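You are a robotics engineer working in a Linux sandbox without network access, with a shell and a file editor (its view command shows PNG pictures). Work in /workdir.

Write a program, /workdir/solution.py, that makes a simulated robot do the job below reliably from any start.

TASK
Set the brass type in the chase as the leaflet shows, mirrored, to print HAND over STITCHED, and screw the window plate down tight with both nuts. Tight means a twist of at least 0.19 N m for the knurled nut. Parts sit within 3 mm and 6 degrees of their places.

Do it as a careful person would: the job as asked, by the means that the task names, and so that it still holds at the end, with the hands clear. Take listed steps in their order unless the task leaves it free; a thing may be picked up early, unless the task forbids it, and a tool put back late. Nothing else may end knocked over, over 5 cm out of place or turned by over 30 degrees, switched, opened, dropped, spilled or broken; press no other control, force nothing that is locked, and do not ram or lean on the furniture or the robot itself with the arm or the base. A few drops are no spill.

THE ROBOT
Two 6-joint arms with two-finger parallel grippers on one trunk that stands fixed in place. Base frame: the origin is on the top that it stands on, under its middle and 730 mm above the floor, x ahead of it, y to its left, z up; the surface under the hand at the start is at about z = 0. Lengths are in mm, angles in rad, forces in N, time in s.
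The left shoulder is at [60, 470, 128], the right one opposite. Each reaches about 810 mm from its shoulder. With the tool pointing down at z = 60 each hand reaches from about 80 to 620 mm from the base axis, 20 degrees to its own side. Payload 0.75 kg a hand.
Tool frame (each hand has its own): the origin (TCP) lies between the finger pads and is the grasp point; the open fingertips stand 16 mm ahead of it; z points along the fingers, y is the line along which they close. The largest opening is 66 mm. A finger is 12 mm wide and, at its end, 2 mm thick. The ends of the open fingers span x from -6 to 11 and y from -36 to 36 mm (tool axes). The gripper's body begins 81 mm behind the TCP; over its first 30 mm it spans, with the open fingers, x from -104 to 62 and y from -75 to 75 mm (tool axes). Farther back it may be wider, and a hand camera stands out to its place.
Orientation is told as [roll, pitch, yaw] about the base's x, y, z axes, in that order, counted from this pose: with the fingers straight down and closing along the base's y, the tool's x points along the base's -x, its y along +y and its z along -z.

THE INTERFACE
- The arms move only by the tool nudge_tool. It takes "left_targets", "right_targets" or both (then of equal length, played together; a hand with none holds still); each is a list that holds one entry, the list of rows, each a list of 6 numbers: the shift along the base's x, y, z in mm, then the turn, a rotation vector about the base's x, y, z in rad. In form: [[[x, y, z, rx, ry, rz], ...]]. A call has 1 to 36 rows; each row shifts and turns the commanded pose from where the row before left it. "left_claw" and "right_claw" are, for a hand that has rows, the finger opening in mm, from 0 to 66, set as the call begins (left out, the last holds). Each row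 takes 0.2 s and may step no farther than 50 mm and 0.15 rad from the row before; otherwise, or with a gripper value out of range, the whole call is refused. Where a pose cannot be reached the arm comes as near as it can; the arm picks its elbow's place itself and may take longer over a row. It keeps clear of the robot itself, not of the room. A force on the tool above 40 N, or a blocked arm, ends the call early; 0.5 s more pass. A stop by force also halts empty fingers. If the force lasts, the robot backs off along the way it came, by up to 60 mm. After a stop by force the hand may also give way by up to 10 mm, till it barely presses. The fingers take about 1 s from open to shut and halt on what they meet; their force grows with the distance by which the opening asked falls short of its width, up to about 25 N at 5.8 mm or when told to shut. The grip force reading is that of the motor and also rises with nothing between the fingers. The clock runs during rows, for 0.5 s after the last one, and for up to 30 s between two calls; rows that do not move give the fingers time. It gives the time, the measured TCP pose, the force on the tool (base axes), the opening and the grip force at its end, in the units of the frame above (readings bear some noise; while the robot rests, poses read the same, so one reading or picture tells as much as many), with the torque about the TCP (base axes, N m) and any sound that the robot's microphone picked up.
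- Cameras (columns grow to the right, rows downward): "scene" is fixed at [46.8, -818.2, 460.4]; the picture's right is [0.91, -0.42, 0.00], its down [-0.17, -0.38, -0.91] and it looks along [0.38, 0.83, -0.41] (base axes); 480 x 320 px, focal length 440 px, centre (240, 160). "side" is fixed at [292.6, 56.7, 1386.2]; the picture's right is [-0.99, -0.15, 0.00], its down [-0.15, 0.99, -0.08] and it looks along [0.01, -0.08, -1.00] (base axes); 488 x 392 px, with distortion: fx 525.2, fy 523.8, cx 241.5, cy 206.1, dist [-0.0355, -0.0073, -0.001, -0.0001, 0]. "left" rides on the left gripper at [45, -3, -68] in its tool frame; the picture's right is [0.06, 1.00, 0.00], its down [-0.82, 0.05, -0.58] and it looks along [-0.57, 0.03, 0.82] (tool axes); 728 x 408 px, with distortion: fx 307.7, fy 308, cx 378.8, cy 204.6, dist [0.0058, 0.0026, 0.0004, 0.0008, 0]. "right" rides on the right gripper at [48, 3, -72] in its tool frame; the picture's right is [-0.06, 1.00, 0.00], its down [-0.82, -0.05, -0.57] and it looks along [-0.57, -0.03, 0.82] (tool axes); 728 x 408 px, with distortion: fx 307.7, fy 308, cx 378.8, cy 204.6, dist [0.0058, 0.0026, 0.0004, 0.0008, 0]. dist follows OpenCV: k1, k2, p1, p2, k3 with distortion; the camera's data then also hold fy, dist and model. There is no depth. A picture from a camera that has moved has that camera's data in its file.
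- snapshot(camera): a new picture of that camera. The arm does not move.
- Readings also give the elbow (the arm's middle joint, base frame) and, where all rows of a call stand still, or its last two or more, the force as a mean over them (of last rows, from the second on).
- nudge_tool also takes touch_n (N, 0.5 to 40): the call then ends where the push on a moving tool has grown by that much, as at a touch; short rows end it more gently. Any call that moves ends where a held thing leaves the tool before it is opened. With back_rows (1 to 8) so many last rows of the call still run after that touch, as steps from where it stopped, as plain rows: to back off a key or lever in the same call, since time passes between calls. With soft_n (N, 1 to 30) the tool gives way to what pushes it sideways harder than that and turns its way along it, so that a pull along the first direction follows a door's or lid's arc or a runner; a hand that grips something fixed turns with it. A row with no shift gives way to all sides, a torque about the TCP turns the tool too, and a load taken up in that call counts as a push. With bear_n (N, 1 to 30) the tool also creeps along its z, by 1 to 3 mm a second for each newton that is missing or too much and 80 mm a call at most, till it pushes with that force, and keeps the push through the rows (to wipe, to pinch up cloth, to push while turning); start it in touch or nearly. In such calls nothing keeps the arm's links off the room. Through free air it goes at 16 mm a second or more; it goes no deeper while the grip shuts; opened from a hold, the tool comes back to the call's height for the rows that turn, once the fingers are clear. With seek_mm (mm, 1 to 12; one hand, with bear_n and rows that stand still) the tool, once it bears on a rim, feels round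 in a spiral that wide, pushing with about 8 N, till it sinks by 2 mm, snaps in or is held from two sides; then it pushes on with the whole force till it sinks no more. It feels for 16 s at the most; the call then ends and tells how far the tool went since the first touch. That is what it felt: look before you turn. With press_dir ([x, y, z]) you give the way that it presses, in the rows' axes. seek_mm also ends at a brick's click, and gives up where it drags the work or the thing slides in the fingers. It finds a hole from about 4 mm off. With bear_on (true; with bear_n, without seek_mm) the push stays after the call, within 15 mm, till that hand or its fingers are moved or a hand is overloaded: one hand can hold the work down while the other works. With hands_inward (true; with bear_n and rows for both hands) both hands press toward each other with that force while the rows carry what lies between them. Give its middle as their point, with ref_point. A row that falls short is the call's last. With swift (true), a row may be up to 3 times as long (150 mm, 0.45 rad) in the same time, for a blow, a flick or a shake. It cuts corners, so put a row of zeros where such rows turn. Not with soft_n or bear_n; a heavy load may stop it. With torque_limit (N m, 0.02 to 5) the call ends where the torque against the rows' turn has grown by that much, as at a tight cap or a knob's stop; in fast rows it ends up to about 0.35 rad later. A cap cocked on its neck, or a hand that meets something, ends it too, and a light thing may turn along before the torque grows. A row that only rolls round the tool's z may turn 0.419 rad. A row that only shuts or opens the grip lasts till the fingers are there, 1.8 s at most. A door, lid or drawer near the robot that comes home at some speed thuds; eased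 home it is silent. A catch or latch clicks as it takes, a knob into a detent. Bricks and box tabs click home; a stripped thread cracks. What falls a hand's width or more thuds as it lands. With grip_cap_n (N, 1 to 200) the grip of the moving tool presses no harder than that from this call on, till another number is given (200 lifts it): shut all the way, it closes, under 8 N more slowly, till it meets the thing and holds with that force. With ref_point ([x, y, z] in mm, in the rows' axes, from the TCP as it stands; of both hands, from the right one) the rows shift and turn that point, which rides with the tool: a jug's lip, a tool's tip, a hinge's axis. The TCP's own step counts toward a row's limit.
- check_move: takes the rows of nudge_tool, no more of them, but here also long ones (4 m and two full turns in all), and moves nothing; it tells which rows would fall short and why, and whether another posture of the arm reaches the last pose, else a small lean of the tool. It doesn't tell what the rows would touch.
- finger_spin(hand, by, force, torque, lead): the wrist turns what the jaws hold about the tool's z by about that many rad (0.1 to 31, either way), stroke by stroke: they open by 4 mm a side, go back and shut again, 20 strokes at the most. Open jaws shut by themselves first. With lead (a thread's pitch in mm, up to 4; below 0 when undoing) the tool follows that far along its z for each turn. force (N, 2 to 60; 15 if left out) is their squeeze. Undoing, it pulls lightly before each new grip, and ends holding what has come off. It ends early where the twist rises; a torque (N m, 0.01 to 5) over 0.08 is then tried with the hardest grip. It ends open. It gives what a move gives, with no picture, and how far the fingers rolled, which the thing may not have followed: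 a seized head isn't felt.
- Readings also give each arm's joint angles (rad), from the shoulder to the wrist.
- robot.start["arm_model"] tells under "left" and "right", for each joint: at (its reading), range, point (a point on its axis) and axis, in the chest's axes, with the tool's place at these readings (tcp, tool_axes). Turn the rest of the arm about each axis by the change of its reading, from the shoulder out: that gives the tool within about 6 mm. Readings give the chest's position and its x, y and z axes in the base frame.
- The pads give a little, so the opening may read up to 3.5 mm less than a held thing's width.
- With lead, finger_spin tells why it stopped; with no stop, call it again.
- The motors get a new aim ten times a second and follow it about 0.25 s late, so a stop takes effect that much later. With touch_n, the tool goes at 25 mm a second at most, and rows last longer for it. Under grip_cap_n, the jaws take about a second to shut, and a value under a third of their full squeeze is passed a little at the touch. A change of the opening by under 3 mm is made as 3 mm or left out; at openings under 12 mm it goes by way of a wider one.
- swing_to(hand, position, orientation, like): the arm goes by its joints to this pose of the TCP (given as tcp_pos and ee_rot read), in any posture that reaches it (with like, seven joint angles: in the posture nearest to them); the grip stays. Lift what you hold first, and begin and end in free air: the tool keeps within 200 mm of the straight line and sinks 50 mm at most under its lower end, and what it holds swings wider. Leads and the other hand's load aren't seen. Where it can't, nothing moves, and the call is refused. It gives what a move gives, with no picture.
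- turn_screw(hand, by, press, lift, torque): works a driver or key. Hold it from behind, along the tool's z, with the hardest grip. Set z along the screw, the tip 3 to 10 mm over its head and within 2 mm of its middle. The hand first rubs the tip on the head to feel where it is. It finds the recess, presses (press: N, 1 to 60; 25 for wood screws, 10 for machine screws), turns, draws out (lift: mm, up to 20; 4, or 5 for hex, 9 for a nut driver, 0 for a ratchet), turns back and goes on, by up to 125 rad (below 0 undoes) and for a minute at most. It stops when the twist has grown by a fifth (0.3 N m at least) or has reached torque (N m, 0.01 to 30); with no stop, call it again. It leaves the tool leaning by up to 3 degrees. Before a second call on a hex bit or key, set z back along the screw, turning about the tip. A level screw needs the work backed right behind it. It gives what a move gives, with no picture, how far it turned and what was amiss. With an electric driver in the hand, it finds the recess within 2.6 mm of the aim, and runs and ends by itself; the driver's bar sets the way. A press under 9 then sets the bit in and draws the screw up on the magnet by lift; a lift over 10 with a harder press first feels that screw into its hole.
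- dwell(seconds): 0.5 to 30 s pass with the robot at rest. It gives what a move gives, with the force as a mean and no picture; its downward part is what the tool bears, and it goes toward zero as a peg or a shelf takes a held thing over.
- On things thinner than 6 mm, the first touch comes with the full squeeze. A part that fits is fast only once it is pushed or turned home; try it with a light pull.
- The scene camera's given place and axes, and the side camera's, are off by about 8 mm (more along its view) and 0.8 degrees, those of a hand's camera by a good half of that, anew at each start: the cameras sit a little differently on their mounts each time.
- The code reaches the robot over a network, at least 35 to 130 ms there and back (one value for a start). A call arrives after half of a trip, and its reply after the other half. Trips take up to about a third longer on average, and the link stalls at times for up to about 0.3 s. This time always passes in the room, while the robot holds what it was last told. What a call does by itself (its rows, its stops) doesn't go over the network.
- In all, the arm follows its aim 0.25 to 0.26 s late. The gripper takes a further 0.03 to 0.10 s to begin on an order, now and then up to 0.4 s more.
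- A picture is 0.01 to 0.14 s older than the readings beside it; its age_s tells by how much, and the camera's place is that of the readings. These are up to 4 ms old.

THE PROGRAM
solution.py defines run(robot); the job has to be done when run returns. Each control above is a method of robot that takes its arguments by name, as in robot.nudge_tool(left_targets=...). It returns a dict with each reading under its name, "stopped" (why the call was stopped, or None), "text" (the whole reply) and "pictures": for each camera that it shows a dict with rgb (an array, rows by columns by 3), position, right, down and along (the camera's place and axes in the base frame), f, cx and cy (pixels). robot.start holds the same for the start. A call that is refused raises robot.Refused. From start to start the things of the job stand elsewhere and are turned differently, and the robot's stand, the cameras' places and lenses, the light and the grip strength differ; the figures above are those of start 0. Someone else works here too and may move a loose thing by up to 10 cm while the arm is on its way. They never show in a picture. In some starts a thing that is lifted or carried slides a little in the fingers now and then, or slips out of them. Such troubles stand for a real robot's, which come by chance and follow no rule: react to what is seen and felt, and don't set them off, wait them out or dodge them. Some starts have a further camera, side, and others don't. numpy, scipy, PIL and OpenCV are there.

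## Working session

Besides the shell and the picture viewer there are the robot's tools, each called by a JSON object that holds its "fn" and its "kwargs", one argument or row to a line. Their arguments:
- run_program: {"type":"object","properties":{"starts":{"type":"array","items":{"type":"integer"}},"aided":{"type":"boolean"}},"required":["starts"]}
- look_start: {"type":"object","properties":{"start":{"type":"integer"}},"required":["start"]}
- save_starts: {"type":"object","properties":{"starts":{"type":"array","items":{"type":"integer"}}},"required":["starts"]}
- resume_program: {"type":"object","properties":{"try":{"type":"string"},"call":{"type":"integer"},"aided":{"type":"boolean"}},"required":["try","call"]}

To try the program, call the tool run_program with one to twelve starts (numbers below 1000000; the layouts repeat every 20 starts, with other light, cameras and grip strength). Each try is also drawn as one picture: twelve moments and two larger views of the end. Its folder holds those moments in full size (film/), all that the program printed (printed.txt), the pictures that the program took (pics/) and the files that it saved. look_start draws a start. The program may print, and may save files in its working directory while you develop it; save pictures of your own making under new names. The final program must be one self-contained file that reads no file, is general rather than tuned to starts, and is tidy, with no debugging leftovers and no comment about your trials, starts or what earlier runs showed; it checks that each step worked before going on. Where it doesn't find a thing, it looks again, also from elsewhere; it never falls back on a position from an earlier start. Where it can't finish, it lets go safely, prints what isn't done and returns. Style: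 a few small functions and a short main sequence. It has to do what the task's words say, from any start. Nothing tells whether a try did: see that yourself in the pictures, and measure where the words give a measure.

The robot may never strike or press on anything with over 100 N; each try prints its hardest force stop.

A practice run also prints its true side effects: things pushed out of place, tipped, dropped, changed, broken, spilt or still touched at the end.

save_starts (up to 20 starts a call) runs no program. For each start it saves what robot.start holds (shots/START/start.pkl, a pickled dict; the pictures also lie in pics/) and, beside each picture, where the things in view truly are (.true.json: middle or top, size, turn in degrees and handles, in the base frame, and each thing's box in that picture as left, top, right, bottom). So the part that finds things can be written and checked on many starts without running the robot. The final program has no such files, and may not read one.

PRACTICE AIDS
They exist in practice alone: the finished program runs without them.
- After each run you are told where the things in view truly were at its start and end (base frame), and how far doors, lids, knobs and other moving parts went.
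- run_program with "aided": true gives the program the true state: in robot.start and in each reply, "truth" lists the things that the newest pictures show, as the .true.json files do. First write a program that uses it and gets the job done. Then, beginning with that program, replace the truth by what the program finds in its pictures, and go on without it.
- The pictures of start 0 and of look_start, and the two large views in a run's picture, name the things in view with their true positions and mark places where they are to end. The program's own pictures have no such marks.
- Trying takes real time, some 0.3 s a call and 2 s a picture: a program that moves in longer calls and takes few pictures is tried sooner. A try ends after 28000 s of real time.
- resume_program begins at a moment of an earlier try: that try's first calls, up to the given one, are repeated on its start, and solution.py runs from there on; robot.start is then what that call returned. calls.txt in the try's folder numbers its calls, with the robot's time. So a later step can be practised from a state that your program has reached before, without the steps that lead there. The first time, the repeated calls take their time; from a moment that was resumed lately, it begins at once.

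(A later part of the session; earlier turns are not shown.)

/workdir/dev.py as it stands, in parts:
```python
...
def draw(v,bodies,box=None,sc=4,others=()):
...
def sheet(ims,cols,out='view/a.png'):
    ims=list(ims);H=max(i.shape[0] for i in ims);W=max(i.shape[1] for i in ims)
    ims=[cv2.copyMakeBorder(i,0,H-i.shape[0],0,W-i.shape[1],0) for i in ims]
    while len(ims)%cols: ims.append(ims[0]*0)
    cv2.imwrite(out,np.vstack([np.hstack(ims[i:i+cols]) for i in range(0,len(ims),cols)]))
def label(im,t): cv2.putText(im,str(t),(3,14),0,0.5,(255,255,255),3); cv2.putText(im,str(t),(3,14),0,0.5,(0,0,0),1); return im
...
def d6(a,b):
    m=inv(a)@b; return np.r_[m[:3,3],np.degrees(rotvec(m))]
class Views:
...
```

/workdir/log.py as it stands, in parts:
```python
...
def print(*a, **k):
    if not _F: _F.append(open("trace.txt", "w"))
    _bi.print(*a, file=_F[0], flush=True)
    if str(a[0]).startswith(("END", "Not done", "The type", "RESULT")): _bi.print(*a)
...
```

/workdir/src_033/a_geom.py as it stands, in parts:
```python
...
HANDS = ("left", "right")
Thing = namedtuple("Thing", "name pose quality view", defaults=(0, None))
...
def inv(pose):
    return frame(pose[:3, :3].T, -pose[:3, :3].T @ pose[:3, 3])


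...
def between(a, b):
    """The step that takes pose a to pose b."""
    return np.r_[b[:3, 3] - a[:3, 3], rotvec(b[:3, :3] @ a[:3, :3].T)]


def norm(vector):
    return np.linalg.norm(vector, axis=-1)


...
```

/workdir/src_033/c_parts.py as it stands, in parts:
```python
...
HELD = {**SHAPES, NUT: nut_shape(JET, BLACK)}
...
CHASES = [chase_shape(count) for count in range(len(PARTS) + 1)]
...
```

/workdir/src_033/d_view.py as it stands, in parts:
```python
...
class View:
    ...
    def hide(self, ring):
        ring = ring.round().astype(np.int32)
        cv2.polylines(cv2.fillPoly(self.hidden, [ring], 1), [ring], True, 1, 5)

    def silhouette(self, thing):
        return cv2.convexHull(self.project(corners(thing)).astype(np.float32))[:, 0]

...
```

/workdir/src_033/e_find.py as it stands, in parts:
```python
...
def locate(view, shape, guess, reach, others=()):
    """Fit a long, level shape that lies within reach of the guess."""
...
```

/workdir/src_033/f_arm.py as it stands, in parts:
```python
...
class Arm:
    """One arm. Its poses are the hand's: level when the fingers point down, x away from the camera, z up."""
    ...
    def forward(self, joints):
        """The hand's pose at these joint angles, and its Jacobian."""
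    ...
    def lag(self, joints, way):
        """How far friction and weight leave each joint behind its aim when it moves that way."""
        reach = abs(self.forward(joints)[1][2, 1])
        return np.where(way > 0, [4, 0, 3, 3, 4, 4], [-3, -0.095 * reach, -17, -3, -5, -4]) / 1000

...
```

```bash
cd /workdir && cat rd.py; cat > /tmp/a.py <<'E'
from dev import *
L=pickle.load(open('runs/033_start12/log.pkl','rb'))
print([(i,round(L[i]['t'])) for i in (276,277,278,280,281,282)])
E
./py /tmp/a.py
```

```text
from dev import *
import sys
run,t0,t1=sys.argv[1],float(sys.argv[2]),float(sys.argv[3])
R=pickle.load(open(f'runs/{run}/reads.pkl','rb'))
st=pickle.load(open('shots/0/start.pkl','rb'))
class P: start=st
A={h:Arm(P,h) for h in HANDS}
np.set_printoptions(precision=2,suppress=True,linewidth=220)
for t,h,j,aj,F,M,J,op,fn in R:
    if t0<=t<=t1:
        p=A[h].forward(j)[0]; a=A[h].forward(aj)[0]
        print('%.1f'%t,h[0],fn[:7],'p',p[:3,3].round(),'z',p[:3,2].round(2),'x',p[:3,0].round(2),'j',j.round(2),'aim-',(between(p,a)[:3]).round().astype(int),'F',np.round(F).astype(int),'M',np.round(M,1),'op %.0f'%op)
[(276, 1139), (277, 1142), (278, 1156), (280, 1172), (281, 1186), (282, 1199)]
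```

```bash
cd /workdir && cat > /tmp/a.py <<'E'
from dev import *
import sys
run,t0,t1=sys.argv[1],float(sys.argv[2]),float(sys.argv[3])
R=pickle.load(open(f'runs/{run}/reads.pkl','rb'))
st=pickle.load(open('shots/0/start.pkl','rb'))
class P: start=st
A={h:Arm(P,h) for h in HANDS}
np.set_printoptions(precision=1,suppress=True,linewidth=220)
for t,h,j,aj,F,M,J,op,fn in R:
    if t0<=t<=t1:
        p=A[h].forward(j)[0]
        print('%.1f'%t,h[0],fn[:7].ljust(7),'p',p[:3,3],'j6 %.2f'%j[5],'dq',(1000*(aj-j)).round().astype(int),'lag',(1000*A[h].lag(j,-1)).round().astype(int)[1:3],'F',np.round(F).astype(int),'op %.0f'%op)
E
./py /tmp/a.py 033_start12 1135 1202
```

```text
1136.2 r push    p [304.6 -84.5  58.2] j6 -2.20 dq [ -5  17 -32   6   4  -5] lag [-43 -17] F [ -6 -11   7] op 24
1137.1 r relax   p [304.5 -84.5  58.2] j6 -2.19 dq [ -2 -18 -13   5   8  -1] lag [-43 -17] F [4 5 5] op 24
1138.3 r grip    p [302.9 -85.6  56.9] j6 -2.19 dq [ -3 -17 -19   5   8  -3] lag [-43 -17] F [ 2  2 -1] op 37
1139.0 r w       p [301.9 -85.8  56.1] j6 -2.17 dq [ -4 -18 -21   2   8 -23] lag [-43 -17] F [2 4 0] op 37
1140.3 r push    p [303.7 -84.   56.7] j6 -2.16 dq [ -1 -17 -23  -1   3  -4] lag [-43 -17] F [ 0  0 -1] op 37
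1141.3 r push    p [303.7 -84.4  56.9] j6 -2.16 dq [ -8   2 -31   5  11 -10] lag [-43 -17] F [-2 -3 -1] op 37
1142.0 r push    p [305.6 -84.8  57.5] j6 -2.16 dq [ -9   3 -34   8  16 -11] lag [-43 -17] F [-3 -4  0] op 37
1143.1 r relax   p [304.5 -85.7  56.7] j6 -2.16 dq [ -2 -21 -13   4  -1  -4] lag [-43 -17] F [2 4 0] op 37
1144.1 r w       p [303.9 -86.4  54.9] j6 -2.94 dq [ -3 -21 -20   4   7 773] lag [-43 -17] F [ 1  0 -1] op 37
1146.0 r grip    p [304.2 -86.2  55. ] j6 -2.95 dq [ -3 -19 -23   5  12  -7] lag [-43 -17] F [3 4 0] op 25
1151.6 r w       p [302.  -88.   55.5] j6 2.89 dq [ -3 -17 -24   1   0 437] lag [-43 -17] F [-1 -2  0] op 25
1152.8 r grip    p [303.1 -87.4  56.2] j6 2.91 dq [ -3 -16 -24   5   4 -10] lag [-43 -17] F [0 0 0] op 38
1155.9 r w       p [303.7 -86.8  57.1] j6 -2.16 dq [   -4   -14   -23     8     6 -1232] lag [-43 -17] F [1 1 0] op 38
1157.1 r relax   p [300.4 -88.9  52.3] j6 -2.14 dq [ -1 -27 -18   3   7  -4] lag [-43 -17] F [ 2  3 -1] op 38
1158.2 r w       p [300.5 -88.8  52.3] j6 -2.94 dq [ -1 -25 -21   2  12 799] lag [-43 -17] F [ 2  3 -1] op 38
1159.9 r grip    p [300.3 -88.9  52.4] j6 -2.95 dq [ -2 -25 -21   5  10  -9] lag [-43 -17] F [ 4  4 -1] op 25
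1165.1 r w       p [298.4 -91.2  53.3] j6 2.90 dq [ -2 -21 -24   2  -1 434] lag [-43 -17] F [ 0 -2 -2] op 25
1166.2 r grip    p [299.1 -89.4  53.8] j6 2.90 dq [ -3 -20 -23   3   7  -4] lag [-43 -17] F [ 2  1 -1] op 38
1169.4 r w       p [299.5 -87.9  55. ] j6 -2.13 dq [   -4   -19   -22     2    11 -1257] lag [-43 -17] F [1 1 0] op 38
1170.7 r push    p [295.3 -94.3  57.6] j6 -2.12 dq [ -5 -31 -16   4   6  -4] lag [-42 -17] F [ 2  5 -1] op 38
1171.6 r push    p [296.3 -92.7  56.7] j6 -2.11 dq [ -8   5 -28   7   7 -16] lag [-42 -17] F [-3 -4  0] op 38
1172.4 r push    p [298.5 -90.1  58.3] j6 -2.13 dq [ -7   4 -24   4   3 -13] lag [-43 -17] F [-3 -3  0] op 38
1173.5 r relax   p [296.4 -91.3  54.6] j6 -2.12 dq [ -3 -22 -16   1   6  -1] lag [-42 -17] F [2 4 0] op 38
1174.7 r w       p [295.4 -92.   53.7] j6 -2.94 dq [ -4 -21 -21   0   9 819] lag [-42 -17] F [ 2  3 -1] op 38
1176.5 r grip    p [296.7 -92.1  53.7] j6 -2.95 dq [ -2 -21 -21   2  11  -6] lag [-42 -17] F [2 4 0] op 25
1181.3 r w       p [296.2 -93.6  54.5] j6 2.89 dq [  0 -19 -22   0   4 444] lag [-42 -17] F [ 0 -1  0] op 25
1182.4 r grip    p [296.2 -93.5  54.7] j6 2.90 dq [  0 -19 -21   0   3   0] lag [-42 -17] F [0 1 0] op 38
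1185.6 r w       p [295.4 -93.3  55.2] j6 -2.10 dq [   -4   -17   -22     6     2 -1286] lag [-42 -17] F [1 0 0] op 38
1186.6 r relax   p [294.2 -94.6  52.1] j6 -2.11 dq [ -3 -27 -17   4   5  -5] lag [-42 -17] F [ 3  4 -1] op 38
1187.8 r w       p [294.  -94.5  51.9] j6 -2.94 dq [ -2 -25 -21   2  11 829] lag [-42 -17] F [3 4 0] op 38
1189.6 r grip    p [294.1 -94.7  52.1] j6 -2.95 dq [ -2 -24 -22   3  11  -8] lag [-42 -17] F [2 4 0] op 25
1194.3 r w       p [293.  -97.2  53.4] j6 2.89 dq [ -1 -19 -24   1   0 440] lag [-42 -17] F [-1 -2  0] op 25
1195.5 r grip    p [293.7 -94.9  53.5] j6 2.90 dq [ -3 -19 -25   3  12  -6] lag [-42 -17] F [ 0  2 -1] op 38
1198.7 r w       p [293.7 -93.7  55.8] j6 -2.09 dq [   -4   -18   -17     3     5 -1294] lag [-42 -17] F [ 3  2 -1] op 38
1199.7 r relax   p [291.3 -96.2  52.5] j6 -2.09 dq [ -4 -28 -12   5   3  -6] lag [-42 -17] F [4 5 0] op 38
1200.9 r w       p [290.8 -96.4  52. ] j6 -2.93 dq [ -4 -26 -17   3   9 840] lag [-42 -17] F [2 4 1] op 38
```

```bash
cd /workdir && for s in 3 10 14 16 2 7 11 13 17; do echo "### $s"; grep -n -B2 "chase is not" runs/033_start$s/trace.txt | cut -c1-170 | head -24; done; cat v2.py; cat dev.py
```

```text
### 3
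242-  pick left skew 0.0 cost 0.07 direct 1 lean None op 40 x [10.   0.7 -0.2] z [ 0.1  0.4 10. ]
243-   held v231 op 24.0 off [ 0.8 -0.   1.4 -0.3 -0.2  0.2]
244:   TROUBLE the chase is not where it was
### 10
86-  pick right skew 0.0 cost 1.08 direct 1 lean None op 28 x [ 1.6  9.8 -1.2] z [-0.3  1.2  9.9]
87-   held v85 op 12.9 off [ 1.6 -0.  -0.4  0.2 -1.3 -0.5]
88:   TROUBLE the chase is not where it was
--
181-  pick right skew 0.0 cost 0.63 direct 1 lean None op 28 x [-1.9  9.7 -1.4] z [-1.   1.2  9.9]
182-   held v170 op 12.9 off [ 1.1  0.1  1.1 -0.2 -0.9 -0.4]
183:   TROUBLE the chase is not where it was
184-   TEXT 655.9 None ['right hand out of reach, approached as far as the arm can: row 5 (row 5: the arm is stretched; short by 10.0 mm and 0.0 rad)']
185-  FIND CHASE
186:   TROUBLE the chase is not where it was
### 14
115-  pick left skew 0.0 cost 0.31 direct 1 lean None op 28 x [-0.3 -9.8  1.9] z [0.1 1.9 9.8]
116-   held v105 op 12.9 off [ 0.6 -0.2  1.9  0.4 -0.3  0.3]
117:   TROUBLE the chase is not where it was
### 16
67-  pick right skew 0.0 cost 0.61 direct 1 lean None op 28 x [ 5.8 -8.  -1.4] z [ 0.9 -1.1  9.9]
68-   held v68 op 13.0 off [ 2.  -0.2 -1.8  0.1 -0.3 -0.5]
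69:   TROUBLE the chase is not where it was
--
373-    v367 [ -0.3  -0.2   7.8  -0.5  -0.3 -90. ] q 0.82 0.58/194 C [ 448.8   39.4   19.7 -114.7] F [ 1 -1 -1]
374-    v368 [ -0.3  -0.1   5.7   0.2   0.3 -90. ] q 0.89 0.50/170 C [ 448.9   39.3   19.6 -114.6] F [ 8 -6  0]
375:   TROUBLE the chase is not where it was
--
418-     TIGHTEN 0.05 op 24.0 -0.67:0.00 -0.97:0.02 -1.28:0.01 -1.58:0.02 -1.87:0.04 -2.17:0.05 -2.48:0.08 -2.77:0.06
419-    v397 None q 0.00 0.58/248 C [ 451.8   37.5   20.5 -116. ] F [-1  1  0]
420:   TROUBLE the chase is not where it was
--
435-    v409 None q 0.00 0.55/207 C [ 451.7   37.1   20.5 -116. ] F [-7  7  1]
436-    v410 None q 0.00 0.53/194 C [ 451.8   37.3   20.4 -116. ] F [ 3 -3  8]
437:   TROUBLE the chase is not where it was
--
445-     TIGHTEN 0.22 op 20.0 -0.13:0.20 -0.20:0.14 -0.26:0.14 -0.31:0.15 -0.37:0.22 -0.43:0.25 -0.51:-0.10 -0.79:0.14
446-    v418 None q 0.00 0.56/208 C [ 454.    36.1   19.9 -117.1] F [-2  1 -1]
447:   TROUBLE the chase is not where it was
--
454-     TIGHTEN 0.27 op 17.6 0.03:0.24 -0.04:0.24 -0.09:0.31 -0.15:0.29 -0.22:0.08 -0.52:0.27 -0.59:-0.06 -0.90:-0.14
455-    v425 None q 0.00 0.54/188 C [ 456.    34.3   20.1 -118.2] F [ 0 -2  0]
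456:   TROUBLE the chase is not where it was
--
### 2
### 7
### 11
### 13
### 17
from dev import *
import sys
V=Views(sys.argv[1]); idx=eval(sys.argv[2]); cols=int(sys.argv[3]); y1=int(sys.argv[4]) if len(sys.argv)>4 else 408; sc=float(sys.argv[5]) if len(sys.argv)>5 else 1
x0,x1=(int(sys.argv[6]),int(sys.argv[7])) if len(sys.argv)>6 else (0,728)
sheet([label(cv2.resize(show(V[i].rgb)[:y1,x0:x1],None,fx=sc,fy=sc,interpolation=cv2.INTER_AREA if sc<1 else cv2.INTER_CUBIC),f'{i} {V.L[i]["tag"]}') for i in idx],cols)
import glob,pickle,time
for _f in sorted(glob.glob('/workdir/src/[a-w]_*.py')): exec(compile(open(_f).read(),_f,'exec'))
np.set_printoptions(precision=2,suppress=True,linewidth=190)
def show(im): return np.clip(255*(np.maximum(im[...,::-1],0)/230.)**0.7,0,255).astype(np.uint8)
def draw(v,bodies,box=None,sc=4,others=()):
    if box is None:
        c=v.project(bodies[0][1][:3,3]).astype(int); box=(c[0]-45,c[1]-45,c[0]+45,c[1]+45)
    x0,y0,x1,y1=box; im=cv2.copyMakeBorder(show(v.rgb),300,300,300,300,0)[max(0,y0+300):y1+300,max(0,x0+300):x1+300]
    if im.shape[:2]!=(y1-y0,x1-x0): im=np.zeros((y1-y0,x1-x0,3),np.uint8)
    im=cv2.resize(im,None,fx=sc,fy=sc,interpolation=cv2.INTER_CUBIC)
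    for i,(sh,p) in enumerate(bodies):
        l,n,ch=expected_edges(v,sh,p,[b for j,b in enumerate(bodies) if j!=i]+list(others))
        for u,c in zip((v.project(apply(p,l))-[x0,y0]+.5)*sc-.5,ch): cv2.circle(im,tuple((u*16).astype(int)),16 if sc>1.5 else 8,[(255,255,0),(255,0,0),(0,255,255),(0,255,0),(0,0,255)][c],-1,cv2.LINE_AA,4)
    return im
def sheet(ims,cols,out='view/a.png'):
    ims=list(ims);H=max(i.shape[0] for i in ims);W=max(i.shape[1] for i in ims)
    ims=[cv2.copyMakeBorder(i,0,H-i.shape[0],0,W-i.shape[1],0) for i in ims]
    while len(ims)%cols: ims.append(ims[0]*0)
    cv2.imwrite(out,np.vstack([np.hstack(ims[i:i+cols]) for i in range(0,len(ims),cols)]))
def label(im,t): cv2.putText(im,str(t),(3,14),0,0.5,(255,255,255),3); cv2.putText(im,str(t),(3,14),0,0.5,(0,0,0),1); return im
def read_hand(r,h): return frame(Rotation.from_euler('xyz',r[h+'_ee_rot']).as_matrix(),r[h+'_tcp_pos'])
def old_views(s):
    L=pickle.load(open(f'runs/006_start{s}/log.pkl','rb')); st=L[0]['o']; out=[]; M={}
    given={h:inv(read_hand(st,h))@camera_pose(st['pictures'][h]) for h in HANDS}
    for l in L:
        if l['kind']=='snap' and l['tag']=='op66':
            h=l['h']; p=l['o']['pictures'][h]; M[h],q=find_mount(View(p,camera_pose(p)@inv(given[h]),given[h]),l['rd'][h+'_opening'])
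    for l in L:
        if l['kind']=='snap':
            h=l['h']; p=l['o']['pictures'][h]; v=View(p,camera_pose(p)@inv(given[h]),M[h]).hide_fingers(l['rd'][h+'_opening']); v.tag=l['tag']; v.h=h; out.append(v)
    return st,out,M
def tname(n): return '_' if 'blank' in n else '*' if 'loz' in n else n[7].upper()
def d6(a,b):
    m=inv(a)@b; return np.r_[m[:3,3],np.degrees(rotvec(m))]
class Views:
    def __init__(s,run):
        d=(glob.glob(f'/workdir/runs/{run}/') or glob.glob(f'/workdir/runs/{run}*/'))[0]; s.L=pickle.load(open(d+'log.pkl','rb'))
        s.fs=sorted((f for f in glob.glob(d+'pics/*.png') if not f.split('/')[-1].startswith('000')),key=lambda f:int(f.split('/')[-1].split('_')[0]))
    def __len__(s): return len(s.L)
    def __getitem__(s,i):
        l=s.L[i]; v=View({**l['pic'],'rgb':cv2.imdecode(l['pic']['rgb'],1) if l['pic']['rgb'] is not None else np.ascontiguousarray(cv2.imread(s.fs[l['snap']])[...,::-1])},l['hand'],l['mount']).hide_fingers(l['op']); v.tag=l['tag']; v.h=l['h']; v.op=l['op']; v.l=l; return v
```

```bash
cd /workdir && cat > /tmp/a.py <<'E'
from dev import *
ims=[]
for run,i in (('033_start3',232),('033_start10',86),('033_start10',171),('033_start14',106),('033_start16',69),('033_start16',398)):
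    V=Views(run); v=V[i]; l=v.l
    sh=CHASES[l['count']]; others=[]
    if l['held']:
        th=Thing(l['held'][0],v.hand@inv(l['held'][1])); others=[(HELD[th.name],th.pose)]; v.hide(v.silhouette(th))
    pose,share,count=locate(v,sh,l['chase'],33,others)
    nxt=[m['chase'] for m in V.L[i+1:i+12]][-1]
    print(run,i,l['tag'],share,count,d6(l['chase'],pose),'later',d6(l['chase'],nxt))
    ims.append(label(draw(v,[(sh,pose)],(0,0,728,408),1,others),f'{run} {i}'))
sheet(ims,2)
E
./py /tmp/a.py
```

```text
033_start3 232 approach 0.29891304347826086 110 [ 22.64 -15.81  12.69  -3.28   3.44   0.46] later [-31.07 -37.    63.33  -5.78  -4.62  -3.1 ]
033_start10 86 approach 0.2927835051546392 142 [-18.69  -6.77 -11.64  -2.93  -2.13  -7.22] later [-18.34  -4.8   -3.37   3.57   2.02  -7.63]
033_start10 171 approach 0.3613861386138614 219 [-13.56 -11.38  -5.74   4.02   0.83  -6.87] later [-13.99  -8.82  -1.63   3.19   2.06  -7.66]
033_start14 106 approach 0.502127659574468 236 [ 12.66  -0.22 -10.05   1.58  -2.68   0.35] later [ 2.43 -0.32 -8.86  4.42 -3.44  0.52]
033_start16 69 approach 0.2601880877742947 83 [-8.18 -5.54 27.62 -0.48 -0.6   2.59] later [ 2.98  4.53 11.23  0.42 -4.65  3.62]
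033_start16 398 surround_nut 0.4857142857142857 170 [-0.22 -0.49 -0.97 -2.02 -0.02  0.08] later [ 0.41  0.17 -0.14  0.12  0.03 -0.07]
```

View /workdir/view/a.png

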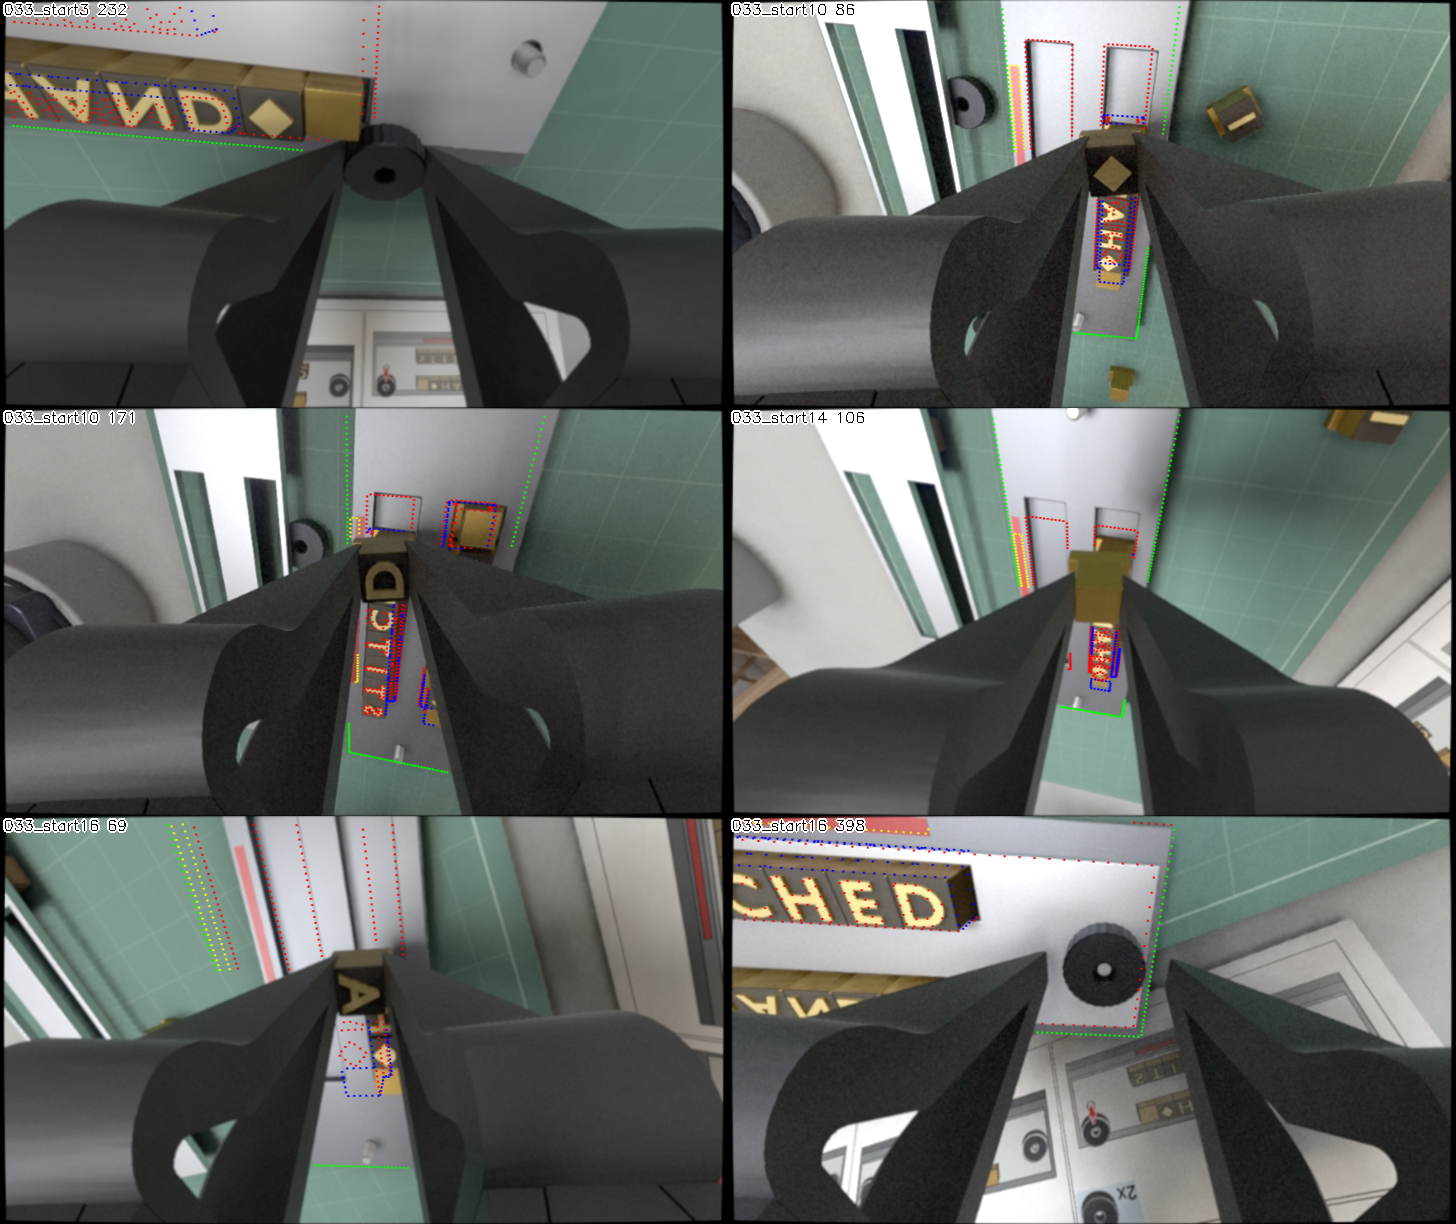

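```bash
cd /workdir && sed -n '181,196p' runs/033_start10/trace.txt | cut -c1-200; echo; grep -n -B6 -A8 "no way there" runs/033_start16/trace.txt | cut -c1-200 | head -40; echo; for s in 7 11 12 13 15 17; do echo "## $s"; grep -n -B2 "force" runs/033_start$s/trace.txt | cut -c1-190; done
```

```text
  pick right skew 0.0 cost 0.63 direct 1 lean None op 28 x [-1.9  9.7 -1.4] z [-1.   1.2  9.9]
   held v170 op 12.9 off [ 1.1  0.1  1.1 -0.2 -0.9 -0.4]
   TROUBLE the chase is not where it was
   TEXT 655.9 None ['right hand out of reach, approached as far as the arm can: row 5 (row 5: the arm is stretched; short by 10.0 mm and 0.0 rad)']
  FIND CHASE
   TROUBLE the chase is not where it was
   TEXT 678.5 None ['right hand out of reach, approached as far as the arm can: row 5 (row 5: the arm is stretched; short by 19.0 mm and 0.0 rad)']
  FIND CHASE
    v176 [ 7.9  2.1 42.  -8.8 -2.3  8.1] q 0.66 0.69/453 C [242.3  63.5  27.  -93.1] F [1 1 0]
    v177 [-8.2 -2.1 11.  -6.4 -0.7 -0.3] q 0.95 0.62/366 C [240.6  60.8  27.  -92.8] F [ 4 13  0]
    v178 [-6.  -3.3 12.6 -6.6  0.1 -0.3] q 0.98 0.66/386 C [240.9  60.2  27.1 -92.8] F [ 4 11  1]
    v179 [ 0.5  0.1 -0.9 -0.2 -0.4 -0.6] q 0.80 0.77/370 C [240.6  60.7  28.4 -92. ] F [ 3 12 -1]
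    v180 None q 0.00 0.76/645 C [243.3  63.6  29.9 -92.2] F [ 0  0 -3]
   IN PLACE True [ 0.9  0.1 -0.8  0.2 -0.5 -0.9] q 0.81/105
== plate 16  t=709 view 181 real 1226 cpu 91
  sight v181 plate [156  58  34  95] 0.70 -> plate [152  50  34  95] 0.76

66-  sight v65 A [351 -53  26 -53] 0.81 -> A [350 -53  24 -54] 0.89
67-  pick right skew 0.0 cost 0.61 direct 1 lean None op 28 x [ 5.8 -8.  -1.4] z [ 0.9 -1.1  9.9]
68-   held v68 op 13.0 off [ 2.  -0.2 -1.8  0.1 -0.3 -0.5]
69-   TROUBLE the chase is not where it was
70-   TEXT 286.6 None ['right hand out of reach, approached as far as the arm can: row 5 (row 5: the arm is stretched; short by 10.0 mm and 0.0 rad)']
71-  FIND CHASE
72:   TROUBLE it found no way there; nothing moved
73-   TEXT 292.0 None ['right hand out of reach, approached as far as the arm can: row 5 (row 5: the arm is stretched; short by 19.0 mm and 0.0 rad)']
74-    v70 [-7.5 -6.1 31.3 -7.4  4.  -3. ] q 0.77 0.75/228 C [ 428.1   27.6   30.1 -104.1] F [-2 -3  0]
75-    v71 [-4.4 -1.8  5.7 -6.4  1.3 -0.2] q 0.74 0.67/187 C [ 427.3   28.2   30.2 -104.2] F [-3 -3  1]
76-    v72 [-4.2 -2.8  5.2 -6.6  1.3 -0.5] q 0.70 0.67/183 C [ 427.5   28.4   30.2 -104.1] F [-2 -3 -1]
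77-    v73 [-5.2 -2.5  9.2 -5.8  1.2  0.2] q 0.70 0.71/195 C [ 427.1   27.9   29.9 -104.2] F [-2 -1  1]
78-    v74 [ 0.2  0.  -0.4  0.2 -0.1 -0.4] q 0.66 0.73/217 C [ 426.9   27.7   30.3 -103.9] F [8 9 0]
79-    v75 None q 0.00 0.76/341 C [ 428.4   27.1   30.4 -104.1] F [ 1  0 -2]
80-   IN PLACE True [ 0.8 -0.1 -0.3 -0.1 -1.1 -0.4] q 0.65/91
--
254-    v267 [ 0.8 -0.3 20.  -9.5  1.1 -0.6] q 0.45 0.83/304 C [ 442.1   13.2   29.7 -109.8] F [-3 -2 -2]
255-    v268 [ 0.7  0.  17.8 -9.2  1.7 -0.4] q 0.49 0.77/250 C [ 441.9   12.8   29.8 -109.9] F [-1 -2 -1]
256-    v269 [-0.6  0.6  3.   0.3 -0.3 -0. ] q 0.63 0.76/312 C [ 441.2   12.6   30.4 -109.6] F [6 5 1]
257-    v270 None q 0.00 0.74/367 C [ 442.5   11.4   30.4 -109.9] F [-4 -5  0]
258-   IN PLACE True [ 0.3 -0.4 -0.  -0.8  0.5 -0. ] q 0.81/261
259-== nut 17  t=1126 view 271 real 1914 cpu 128
260:   TROUBLE it found no way there; nothing moved
261-   TEXT 1132.3 None ['right hand out of reach, approached as far as the arm can: row 5 (row 5: the arm is stretched; short by 16.0 mm and 0.0 rad)']
262-  sight v271 nut [251 398  23   1] 1.01 -> nut [250 386  26 121] 1.01
263-  pick left skew 0.0 cost 3.40 direct 0 lean None op 40 x [  0.3 -10.   -0.2] z [-1.  -0.2  9.9]
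264-   held v276 op 24.6 off [-0.2 -0.1 -1.1 -0.  -0.9  0.2]
265-  ASIDE v277 nut [340 -60  19 150] 1.00
266-  sight v278 nut [340 -60  19 150] 1.00 -> nut [343 -62  22   4] 0.97
267-  pick right skew 0.0 cost 0.23 direct 1 lean None op 40 x [-9.   4.3 -0.4] z [-0.3  0.3 10. ]
268-   held v281 op 24.2 off [-1.9 -0.1 -0.  -0.3 -0.3 -0.1]

## 7
45-  sight v41 ?~-0.2 [ 316 -325   10  -70] 0.95 -> ?~-0.1 [ 324 -333    6  -71] 0.82
46-  pick right skew 0.0 cost 3.16 direct 0 lean 0.0 op 37 x [-3.2  9.5 -0. ] z [-1.2 -0.4  9.9]
47:   TROUBLE stopped in row 2 (right hand): the force on the tool passed its limit at 45 N (the readings are from after the stop); the commanded pose is now the measured one
--
288-  sight v285 nut [59 24 15  2] 0.86 -> nut [ 65  21  15 118] 0.82
289-  pick left skew 0.0 cost 3.70 direct 0 lean None op 40 x [ 8.6  3.1 -4.1] z [2.4 4.6 8.6]
290:   TROUBLE stopped in row 1 (left hand): the force on the tool passed its limit at 47 N (the readings are from after the stop); the commanded pose is now the measured one
## 11
70-  sight v68 ?~0.0 [360 -80  23  52] 1.00 -> ?~-0.1 [357 -78  21 174] 0.90
71-  pick right skew 0.0 cost 1.43 direct 1 lean None op 28 x [ 7.4 -4.2 -5.3] z [ 4.7 -2.4  8.5]
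72:   TROUBLE stopped in row 4 (right hand): the force on the tool passed its limit at 46 N (the readings are from after the stop); the commanded pose is now the measured one
73-  sight v70 ?~-0.1 [357 -78  21 174] 0.90 -> ?~-0.1 [357 -78  21 154] 0.89
74-  pick right skew 0.0 cost 3.52 direct 1 lean None op 28 x [ 7.4 -4.2 -5.3] z [ 4.7 -2.5  8.5]
75:   TROUBLE stopped in row 3 (right hand): the force on the tool passed its limit at 40 N (the readings are from after the stop); the commanded pose is now the measured one
## 12
77-  sight v71 ?~0.0 [ 245 -341    7    4] 0.95 -> ?~-0.0 [ 232 -344    5  166] 0.89
78-  pick right skew 0.0 cost 1.37 direct 1 lean None op 28 x [ 6.2 -5.8 -5.3] z [ 4.1 -3.4  8.5]
79:   TROUBLE stopped in row 1 (right hand): the force on the tool passed its limit at 45 N (the readings are from after the stop); the commanded pose is now the measured one
80-  sight v76 ?~-0.0 [ 232 -344    5  166] 0.89 -> ?~-0.0 [ 233 -344    5  155] 0.89
81-  pick right skew 0.0 cost 3.37 direct 1 lean None op 28 x [ 6.3 -5.7 -5.3] z [ 4.  -3.5  8.5]
82:   TROUBLE stopped in row 2 (right hand): the force on the tool passed its limit at 45 N (the readings are from after the stop); the commanded pose is now the measured one
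## 13
210-  sight v220 nut [75 21  1  4] 1.01 -> nut [ 87  39   6 120] 1.00
211-  pick left skew 0.0 cost 3.31 direct 0 lean None op 40 x [10.   0.   0.2] z [-0.2  0.9 10. ]
212:   TROUBLE stopped in row 1 (left hand): the force on the tool passed its limit at 40 N (the readings are from after the stop) (hand on the robot's body); the commanded pose is now the m
## 15
167-   TEXT 596.4 None ["left hand out of reach, approached as far as the arm can: row 1 (row 1: the arm would meet the robot's body; short by 10.0 mm and 0.017 rad)"]
168-   TEXT 597.9 None ["left hand out of reach, approached as far as the arm can: row 1 (row 1: the arm would meet the robot's body; short by 6.0 mm and 0.017 rad)"]
169:   TROUBLE stopped in row 1 (left hand): the force on the tool passed its limit at 44 N (the readings are from after the stop); the commanded pose is now the measured one
--
171-  sight v156 ?~0.0 [276 384   6  59] 0.92 -> ?~-0.0 [272 386   5 -38] 0.89
172-  pick left skew 0.0 cost 3.59 direct 1 lean None op 28 x [-2.3  8.2 -5.3] z [-1.7  5.   8.5]
173:   TROUBLE stopped in row 2 (left hand): the force on the tool passed its limit at 51 N (the readings are from after the stop); the commanded pose is now the measured one
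--
181-  sight v175 ?~-0.0 [ 399   79   16 -118] 0.88 -> ?~-0.0 [399  79  17 -85] 0.89
182-  pick left skew 0.0 cost 3.58 direct 1 lean None op 28 x [ 4.   7.5 -5.3] z [2.2 4.8 8.5]
183:   TROUBLE stopped in row 1 (left hand): the force on the tool passed its limit at 43 N (the readings are from after the stop); the commanded pose is now the measured one
## 17
92-  sight v87 * [ 174 -196   25   40] 0.00 -> ?~-1.0 [ 158 -176   18   25] 0.94
93-  pick right skew 0.0 cost 1.50 direct 1 lean None op 28 x [ 8.5  4.  -3.4] z [3.2 1.3 9.4]
94:   TROUBLE stopped in row 2 (right hand): the force on the tool passed its limit at 40 N (the readings are from after the stop); the commanded pose is now the measured one
```

```bash
cd /workdir && cat > /tmp/b.py <<'E'
from dev import *
import sys
st=pickle.load(open('shots/0/start.pkl','rb'))
class P: start=st
A={h:Arm(P,h) for h in HANDS}
np.set_printoptions(precision=1,suppress=True,linewidth=220)
for run,i0,i1 in (('033_start11',68,70),('033_start12',71,76),('033_start15',156,160),('033_start17',87,90)):
    L=pickle.load(open(f'runs/{run}/log.pkl','rb')); R=pickle.load(open(f'runs/{run}/reads.pkl','rb'))
    print('##',run,[(i,L[i]['tag'],round(L[i]['t'],1)) for i in range(i0,i1+1)])
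    for t,h,j,aj,F,M,J,op,fn in R:
        if L[i0]['t']<=t<=L[i1]['t']:
            p=A[h].forward(j)[0]; a=A[h].forward(aj)[0]
            print('%.1f'%t,h[0],fn[:7].ljust(7),'p',p[:3,3],'aim-',between(p,a)[:3].round().astype(int),'F',np.round(F).astype(int),'op %.0f'%op)
E
./py /tmp/b.py
```

```text
## 033_start11 [(68, 'sight', 275.9), (69, 'pick', 280.8), (70, 'sight', 288.8)]
275.9 r push    p [392.1 -98.6  99.4] aim- [ 1 -5 -9] F [-4  1 18] op 50
278.9 r push    p [378.3 -80.2  71.7] aim- [  1  -2 -23] F [-19 -12  23] op 28
279.9 r push    p [378.2 -79.5  70.9] aim- [  0  -7 -27] F [-17  -7  26] op 28
280.8 r push    p [378.1 -79.1  71.3] aim- [  4 -10 -27] F [-17  -5  31] op 28
282.1 r push    p [376.  -81.   72.4] aim- [ -2 -19 -57] F [2 2 3] op 28
283.9 r regain  p [374.2 -82.1  91.6] aim- [ 2  1 18] F [-1  0 -3] op 38
284.8 r regain  p [374.4 -82.3  92.6] aim- [ 2  1 17] F [ 0  0 -1] op 38
288.8 r push    p [391.6 -91.9 100.3] aim- [  2  -4 -13] F [-4  3 20] op 50
## 033_start12 [(71, 'sight', 236.2), (72, 'pick', 239.0), (73, 'pick', 242.0), (74, 'pick', 245.0), (75, 'pick', 247.6), (76, 'sight', 257.1)]
236.2 r push    p [ 272.5 -370.7   73.8] aim- [-1  1  0] F [1 0 2] op 50
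239.0 r push    p [ 251.6 -359.2   35.4] aim- [-1  1 -1] F [1 0 2] op 28
240.5 r push    p [ 239.5 -349.2    9.8] aim- [-2  2 -4] F [ 6 -8 22] op 28
241.2 r push    p [ 239.5 -349.3    9.6] aim- [-2  1 -6] F [-1 -8 29] op 29
242.0 r push    p [ 239.4 -349.4    9.5] aim- [-3  0 -9] F [  2 -10  37] op 28
243.1 r push    p [ 239.3 -348.8   10.3] aim- [ 2  4 -1] F [  0 -10  19] op 29
244.0 r push    p [ 240.6 -344.2   10.5] aim- [3 3 1] F [-2 -4  5] op 28
245.0 r push    p [ 240.4 -344.7   10.3] aim- [-3 -4 -4] F [ 3  4 11] op 27
245.8 r push    p [ 242.5 -345.5   10.6] aim- [2 0 0] F [-2  1  4] op 28
246.8 r push    p [ 242.4 -345.5   10.7] aim- [-8 -3 -3] F [9 0 8] op 28
247.6 r push    p [ 242.2 -345.7   10.5] aim- [-9 -5 -6] F [ 8  4 15] op 29
248.4 r push    p [ 241.5 -345.6    9.6] aim- [-5 -3 -7] F [ 2  0 20] op 28
249.2 r push    p [ 241.5 -345.4    9.3] aim- [ -9  -4 -10] F [10 -5 37] op 28
250.1 r push    p [ 241.3 -345.7    9.7] aim- [-12  -6 -13] F [ 0 -2  6] op 28
252.2 r regain  p [ 240.1 -344.9  103. ] aim- [ 1 -1  7] F [ 0  0 -3] op 38
253.0 r regain  p [ 240.4 -345.1  103.5] aim- [ 1 -1  6] F [-2  0  0] op 38
257.1 r push    p [ 262.8 -370.4   73.2] aim- [ 0  1 -1] F [1 0 2] op 50
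## 033_start15 [(156, 'sight', 624.4), (157, 'pick', 629.2), (158, 'pick', 630.5), (159, 'pick', 633.7), (160, 'pick', 636.5)]
624.4 l push    p [263.1 424.9  73.3] aim- [ 1 -3  0] F [-1  0  3] op 50
627.3 l push    p [265.7 411.7  34.5] aim- [-2 -3 -1] F [0 0 3] op 28
628.2 l push    p [262.1 407.6  32.5] aim- [ 1 -1  3] F [ 3  2 -1] op 28
629.2 l push    p [266.7 410.   35.8] aim- [7 1 7] F [ 1 -1 -4] op 28
630.5 l push    p [264.6 404.1  22.5] aim- [ 0 -2 -1] F [1 0 2] op 28
631.8 l push    p [271.2 396.4  12.5] aim- [4 0 2] F [-6  3  6] op 28
632.7 l push    p [271.8 396.8  12.4] aim- [-5 -2 -1] F [ 5 -2  6] op 29
633.7 l push    p [270.2 396.5  12.7] aim- [-5 -2  1] F [7 1 2] op 29
634.8 l push    p [268.6 397.1  12.7] aim- [1 0 0] F [-4  9 14] op 29
635.8 l push    p [268.5 396.9  12.6] aim- [-1 -2 -3] F [-6 14 21] op 29
636.5 l push    p [268.5 396.9  12.6] aim- [-2 -3 -5] F [-5 13 21] op 29
## 033_start17 [(87, 'sight', 337.1), (88, 'pick', 340.2), (89, 'pick', 343.4), (90, 'sight', 357.2)]
337.1 r push    p [ 177.1 -192.8  104.6] aim- [-1  1 10] F [ 2  4 -1] op 50
340.2 r push    p [ 173.  -169.5   47.9] aim- [2 5 3] F [-2 -4  0] op 28
341.8 r push    p [ 165.8 -171.8   31.8] aim- [-3  0 -4] F [ 4 -1 20] op 28
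342.6 r push    p [ 165.7 -171.9   31.8] aim- [-2 -2 -7] F [ 2 -2 26] op 28
343.4 r push    p [ 165.7 -171.9   31.8] aim- [ -2  -3 -10] F [ 3 -1 30] op 28
344.6 r push    p [ 165.2 -168.2   32. ] aim- [  1   3 -11] F [ -3 -12  28] op 28
345.8 r push    p [ 165.3 -168.1   31.9] aim- [  2  -5 -19] F [1 0 8] op 28
347.8 r regain  p [ 164.7 -168.4   99.8] aim- [ 1  0 10] F [ 0  0 -2] op 38
348.6 r regain  p [ 165.3 -167.6  100.4] aim- [ 0  0 10] F [0 1 0] op 38
357.2 r push    p [ 123.6 -193.3   81.8] aim- [0 1 0] F [0 0 2] op 50
```

```bash
cd /workdir && cat > /tmp/b.py <<'E'
from dev import *
import sys
np.set_printoptions(precision=1,suppress=True,linewidth=220)
out=[]
for d in sorted(glob.glob('runs/033_start*')+glob.glob('runs/030_start*')):
    try: L=pickle.load(open(d+'/log.pkl','rb')); R=pickle.load(open(d+'/reads.pkl','rb'))
    except Exception: continue
    T={round(r[0],2):r for r in R}
    for i,l in enumerate(L):
        r=T.get(round(l['t'],2))
        if r is not None and l['tag'] in ('sight','pictures','approach','pick','put_aside'):
            out.append((l['tag'],r[4][2],norm(np.array(r[4][:2])),d[5:],i,l['hand'][:3,3],l['hand'][:3,2]))
for tag in ('sight','pictures','approach','pick','put_aside'):
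    f=np.array([o[1] for o in out if o[0]==tag]); print(tag,len(f),np.percentile(f,[1,10,50,90,99,100]))
for o in out:
    if o[1]>13 or o[2]>18: print(o[0],'%.0f %.0f'%o[1:3],*o[3:])
E
./py /tmp/b.py; ls runs/033_start11/ runs/033_start11/film | head -40; cat shots/11/pics/*scene*.true.json | head -c 600
```

```text
sight 773 [-2.4 -1.4  0.   2.3  3.4 20.2]
pictures 701 [-3.7 -2.6  0.8  2.3  3.1  3.3]
approach 458 [-2.9 -2.2 -1.2  1.   2.2 12.3]
pick 2359 [-4.4 -3.5 -0.6  2.6 23.1 37.4]
put_aside 181 [-2.4 -1.6  1.2  2.2  3.   3.1]
pick 14 3 030_start1 143 [401.5 -83.2  30.4] [ 0.  -0.6  0.8]
pick 20 8 030_start1 253 [ 237.9 -368.1   21.5] [ 0.2 -0.4  0.9]
pick 30 8 030_start1 256 [ 236.  -370.5   21. ] [ 0.2 -0.4  0.9]
pick 36 15 030_start12 73 [ 240.3 -348.8    9.8] [ 0.4 -0.4  0.8]
pick 14 15 030_start12 74 [ 240.  -349.2   10.3] [ 0.4 -0.4  0.8]
pick 22 12 030_start12 75 [ 240.5 -348.3    9.8] [ 0.4 -0.4  0.8]
pick 32 20 030_start12 76 [ 240.4 -349.2    9.2] [ 0.4 -0.4  0.8]
pick 31 21 030_start12 77 [ 242.6 -348.3    9. ] [ 0.5 -0.4  0.8]
pick 16 6 030_start12 92 [ 248. -104.   23.] [ 0.6 -0.   0.8]
pick 20 3 030_start12 93 [ 247.1 -103.7   22.8] [ 0.7 -0.1  0.7]
pick 27 4 030_start12 94 [ 246.2 -103.3   22.4] [ 0.7 -0.1  0.7]
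pick 22 5 030_start12 95 [ 245.7 -103.3   22.2] [ 0.7 -0.1  0.7]
pick 17 11 030_start12 107 [218.2 -91.9  28.5] [-0.1  0.6  0.8]
pick 17 9 030_start12 108 [220.1 -91.6  27.4] [-0.   0.7  0.7]
pick 16 17 030_start13 93 [ 295.1 -335.8    7.9] [ 0.6 -0.1  0.8]
pick 26 17 030_start13 95 [ 293.8 -333.5    6.8] [ 0.6 -0.1  0.8]
pick 17 5 030_start13 106 [354.6  62.4  36.5] [0.5 0.4 0.8]
pick 29 5 030_start13 455 [111.9 330.6  35.9] [ 0.3 -0.3  0.9]
pick 28 7 030_start13 460 [109.7 329.5  36.7] [ 0.3 -0.3  0.9]
pick 34 3 030_start13 465 [125.6 333.5  46.3] [ 0.5 -0.4  0.8]
pick 37 10 030_start13 469 [129.7 331.9  46.8] [ 0.5 -0.4  0.8]
pick 16 10 030_start15 180 [266.6 395.4  12.7] [-0.2  0.5  0.8]
pick 17 10 030_start15 181 [266.6 395.5  12.7] [-0.2  0.5  0.8]
pick 16 9 030_start15 182 [266.5 395.4  12.7] [-0.2  0.5  0.8]
pick 17 9 030_start15 183 [266.4 395.5  12.7] [-0.2  0.5  0.8]
pick 16 11 030_start15 193 [370.6 179.4  27.4] [ 0.6 -0.   0.8]
pick 22 6 030_start15 194 [370.4 180.1  27. ] [ 0.6 -0.   0.8]
pick 28 9 030_start15 195 [370.8 180.9  26.3] [0.6 0.  0.8]
pick 18 10 030_start15 196 [369.9 179.2  26.4] [ 0.6 -0.   0.8]
pick 32 8 030_start19 179 [157.8 -85.8  40.6] [-0.  0.  1.]
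pick 17 3 030_start2 73 [354.   99.8  36.2] [0.5 0.2 0.8]
pick 15 10 030_start5 99 [355.1 -70.3  38. ] [ 0.2 -0.6  0.8]
pick 24 17 030_start5 217 [127.1  -7.1  31.1] [0.1 0.  1. ]
pick 32 13 030_start9 71 [345.3 221.7  33. ] [0.1 0.7 0.8]
pick 23 11 033_start11 56 [332.4 391.8  11.4] [0.  0.5 0.9]
sight 18 5 033_start11 68 [391.9 -98.7  99.7] [ 0.4 -0.3  0.9]
pick 31 18 033_start11 69 [377.7 -78.9  71.6] [ 0.4 -0.3  0.9]
sight 20 5 033_start11 70 [391.3 -92.2 100.6] [ 0.5 -0.2  0.9]
pick 15 2 033_start11 97 [267.6 143.1  32.1] [-0.  0.  1.]
pick 37 10 033_start12 73 [ 239.6 -349.6    9.6] [ 0.4 -0.4  0.8]
pick 15 9 033_start12 75 [ 242.5 -345.7   10.4] [ 0.5 -0.3  0.8]
pick 37 15 033_start12 78 [ 240.2 -349.3   10. ] [ 0.4 -0.4  0.8]
pick 33 20 033_start12 79 [ 239.7 -350.7    9.3] [ 0.4 -0.4  0.8]
pick 19 9 033_start12 88 [ 249.9 -103.6   25.5] [ 0.5 -0.1  0.9]
pick 14 7 033_start13 87 [ 293.3 -335.8   12.5] [ 0.3 -0.   0.9]
pick 20 5 033_start13 95 [372.6 122.5  38.3] [0.4 0.5 0.8]
pick 17 9 033_start13 156 [ 319.  -324.     9.9] [-0.1 -0.5  0.8]
pick 16 17 033_start13 222 [90.  39.2 16.9] [-0.1  0.1  1. ]
pick 17 12 033_start14 55 [385.2 421.3  14.8] [0.4 0.4 0.8]
pick 18 8 033_start14 284 [ 308.4 -113.4   32.9] [-0.5 -0.   0.8]
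pick 33 16 033_start15 154 [268.8 396.8  11.2] [-0.2  0.6  0.8]
pick 21 14 033_start15 160 [268.3 397.6  12.4] [-0.2  0.5  0.8]
pick 19 9 033_start15 161 [269.7 398.1  11.4] [-0.2  0.6  0.8]
pick 37 10 033_start15 162 [270.  399.3  11.2] [-0.2  0.6  0.8]
pick 14 5 033_start15 170 [405.2  90.9  26.3] [0.3 0.5 0.8]
pick 16 4 033_start15 180 [404.2  90.6  25. ] [0.3 0.7 0.7]
pick 17 8 033_start15 188 [289.5 165.1  26.7] [0.5 0.3 0.8]
pick 22 8 033_start16 59 [434.6 366.2  24.5] [0.5 0.3 0.8]
pick 22 12 033_start16 60 [434.3 363.9  25.1] [0.6 0.2 0.8]
pick 16 13 033_start16 144 [ 322.2 -163.8   25. ] [-0.   0.5  0.9]
pick 15 7 033_start17 81 [333.  101.6  32.7] [0.5 0.  0.8]
pick 30 3 033_start17 89 [ 165.9 -172.3   32.4] [0.3 0.1 0.9]
pick -8 18 033_start17 233 [182.2 -38.7  36.1] [0. 0. 1.]
pick 14 5 033_start17 264 [319.2 -86.9  34.8] [-0.1 -0.2  1. ]
pick 19 7 033_start5 90 [335.7 -23.9  39.8] [ 0.4 -0.4  0.8]
pick 16 6 033_start5 91 [333.5 -20.8  39.7] [ 0.4 -0.4  0.8]
pick 15 4 033_start5 92 [334.4 -22.5  40.4] [ 0.4 -0.4  0.8]
pick 17 17 033_start5 169 [361.5  83.8  54.2] [0.5 0.3 0.8]
pick 17 3 033_start5 171 [354.   85.2  32.3] [0.4 0.3 0.9]
pick 20 2 033_start5 264 [87.7 -6.1 24.3] [0.4 0.  0.9]
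pick 26 9 033_start7 43 [ 321.7 -331.4   19. ] [-0.1 -0.1  1. ]
pick 30 1 033_start7 61 [192.8 419.7  20. ] [0.5 0.2 0.9]
pick 24 3 033_start7 62 [193.1 420.   20. ] [0.5 0.2 0.9]
pick 20 5 033_start7 70 [189.1 203.3  36.1] [0.3 0.5 0.8]
pick 18 5 033_start7 287 [70.  25.6 26.5] [0.2 0.5 0.9]
runs/033_start11/:
calls.txt
film
film.png
log.pkl
pics
printed.txt
reads.pkl
solution.py
states.pkl
trace.txt

runs/033_start11/film:
00_0s.png
01_68s.png
02_122s.png
03_200s.png
04_310s.png
05_484s.png
06_747s.png
07_921s.png
08_1137s.png
09_1401s.png
10_1728s.png
11_2087s.png
{"time_s": 0.0, "things": [{"name": "type chase", "centre": [250.0, -4.0, 29.0], "size": [235.0, 76.0, 28.0], "yaw": -90.0, "tilt": 0, "foot_top_z": [15.0, 43.0], "box": [210, 164, 267, 211]}, {"name": "letter a block", "centre": [343.0, 315.0, 27.0], "size": [15.0, 20.0, 23.0], "yaw": -96.0, "tilt": 0, "foot_top_z": [15.0, 38.0]}, {"name": "letter c block", "centre": [186.0, 313.0, 27.0], "size": [15.0, 20.0, 23.0], "yaw": 134.0, "tilt": 0, "foot_top_z": [15.0, 38.0], "box": [187, 146, 193, 155]}, {"name": "letter d block", "centre": [360.0, 204.0, 27.0], "size": [15.0, 20.0, 23.0], "yaw": -1
```

```bash
cd /workdir && ls shots/11 shots/11/pics; cat > /tmp/c.py <<'E'
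from dev import *
ims=[]
for s in (11,3,16,14):
    f=glob.glob(f'shots/{s}/pics/*scene.png')[0]; ims.append(label(cv2.resize(cv2.imread(f),None,fx=1.5,fy=1.5),s))
sheet(ims,2)
E
./py /tmp/c.py
```

```text
shots/11:
pics
start.pkl

shots/11/pics:
000_left.json
000_left.png
000_left.true.json
000_right.json
000_right.png
000_right.true.json
000_scene.json
000_scene.png
000_scene.true.json
000_side.json
000_side.png
000_side.true.json
```

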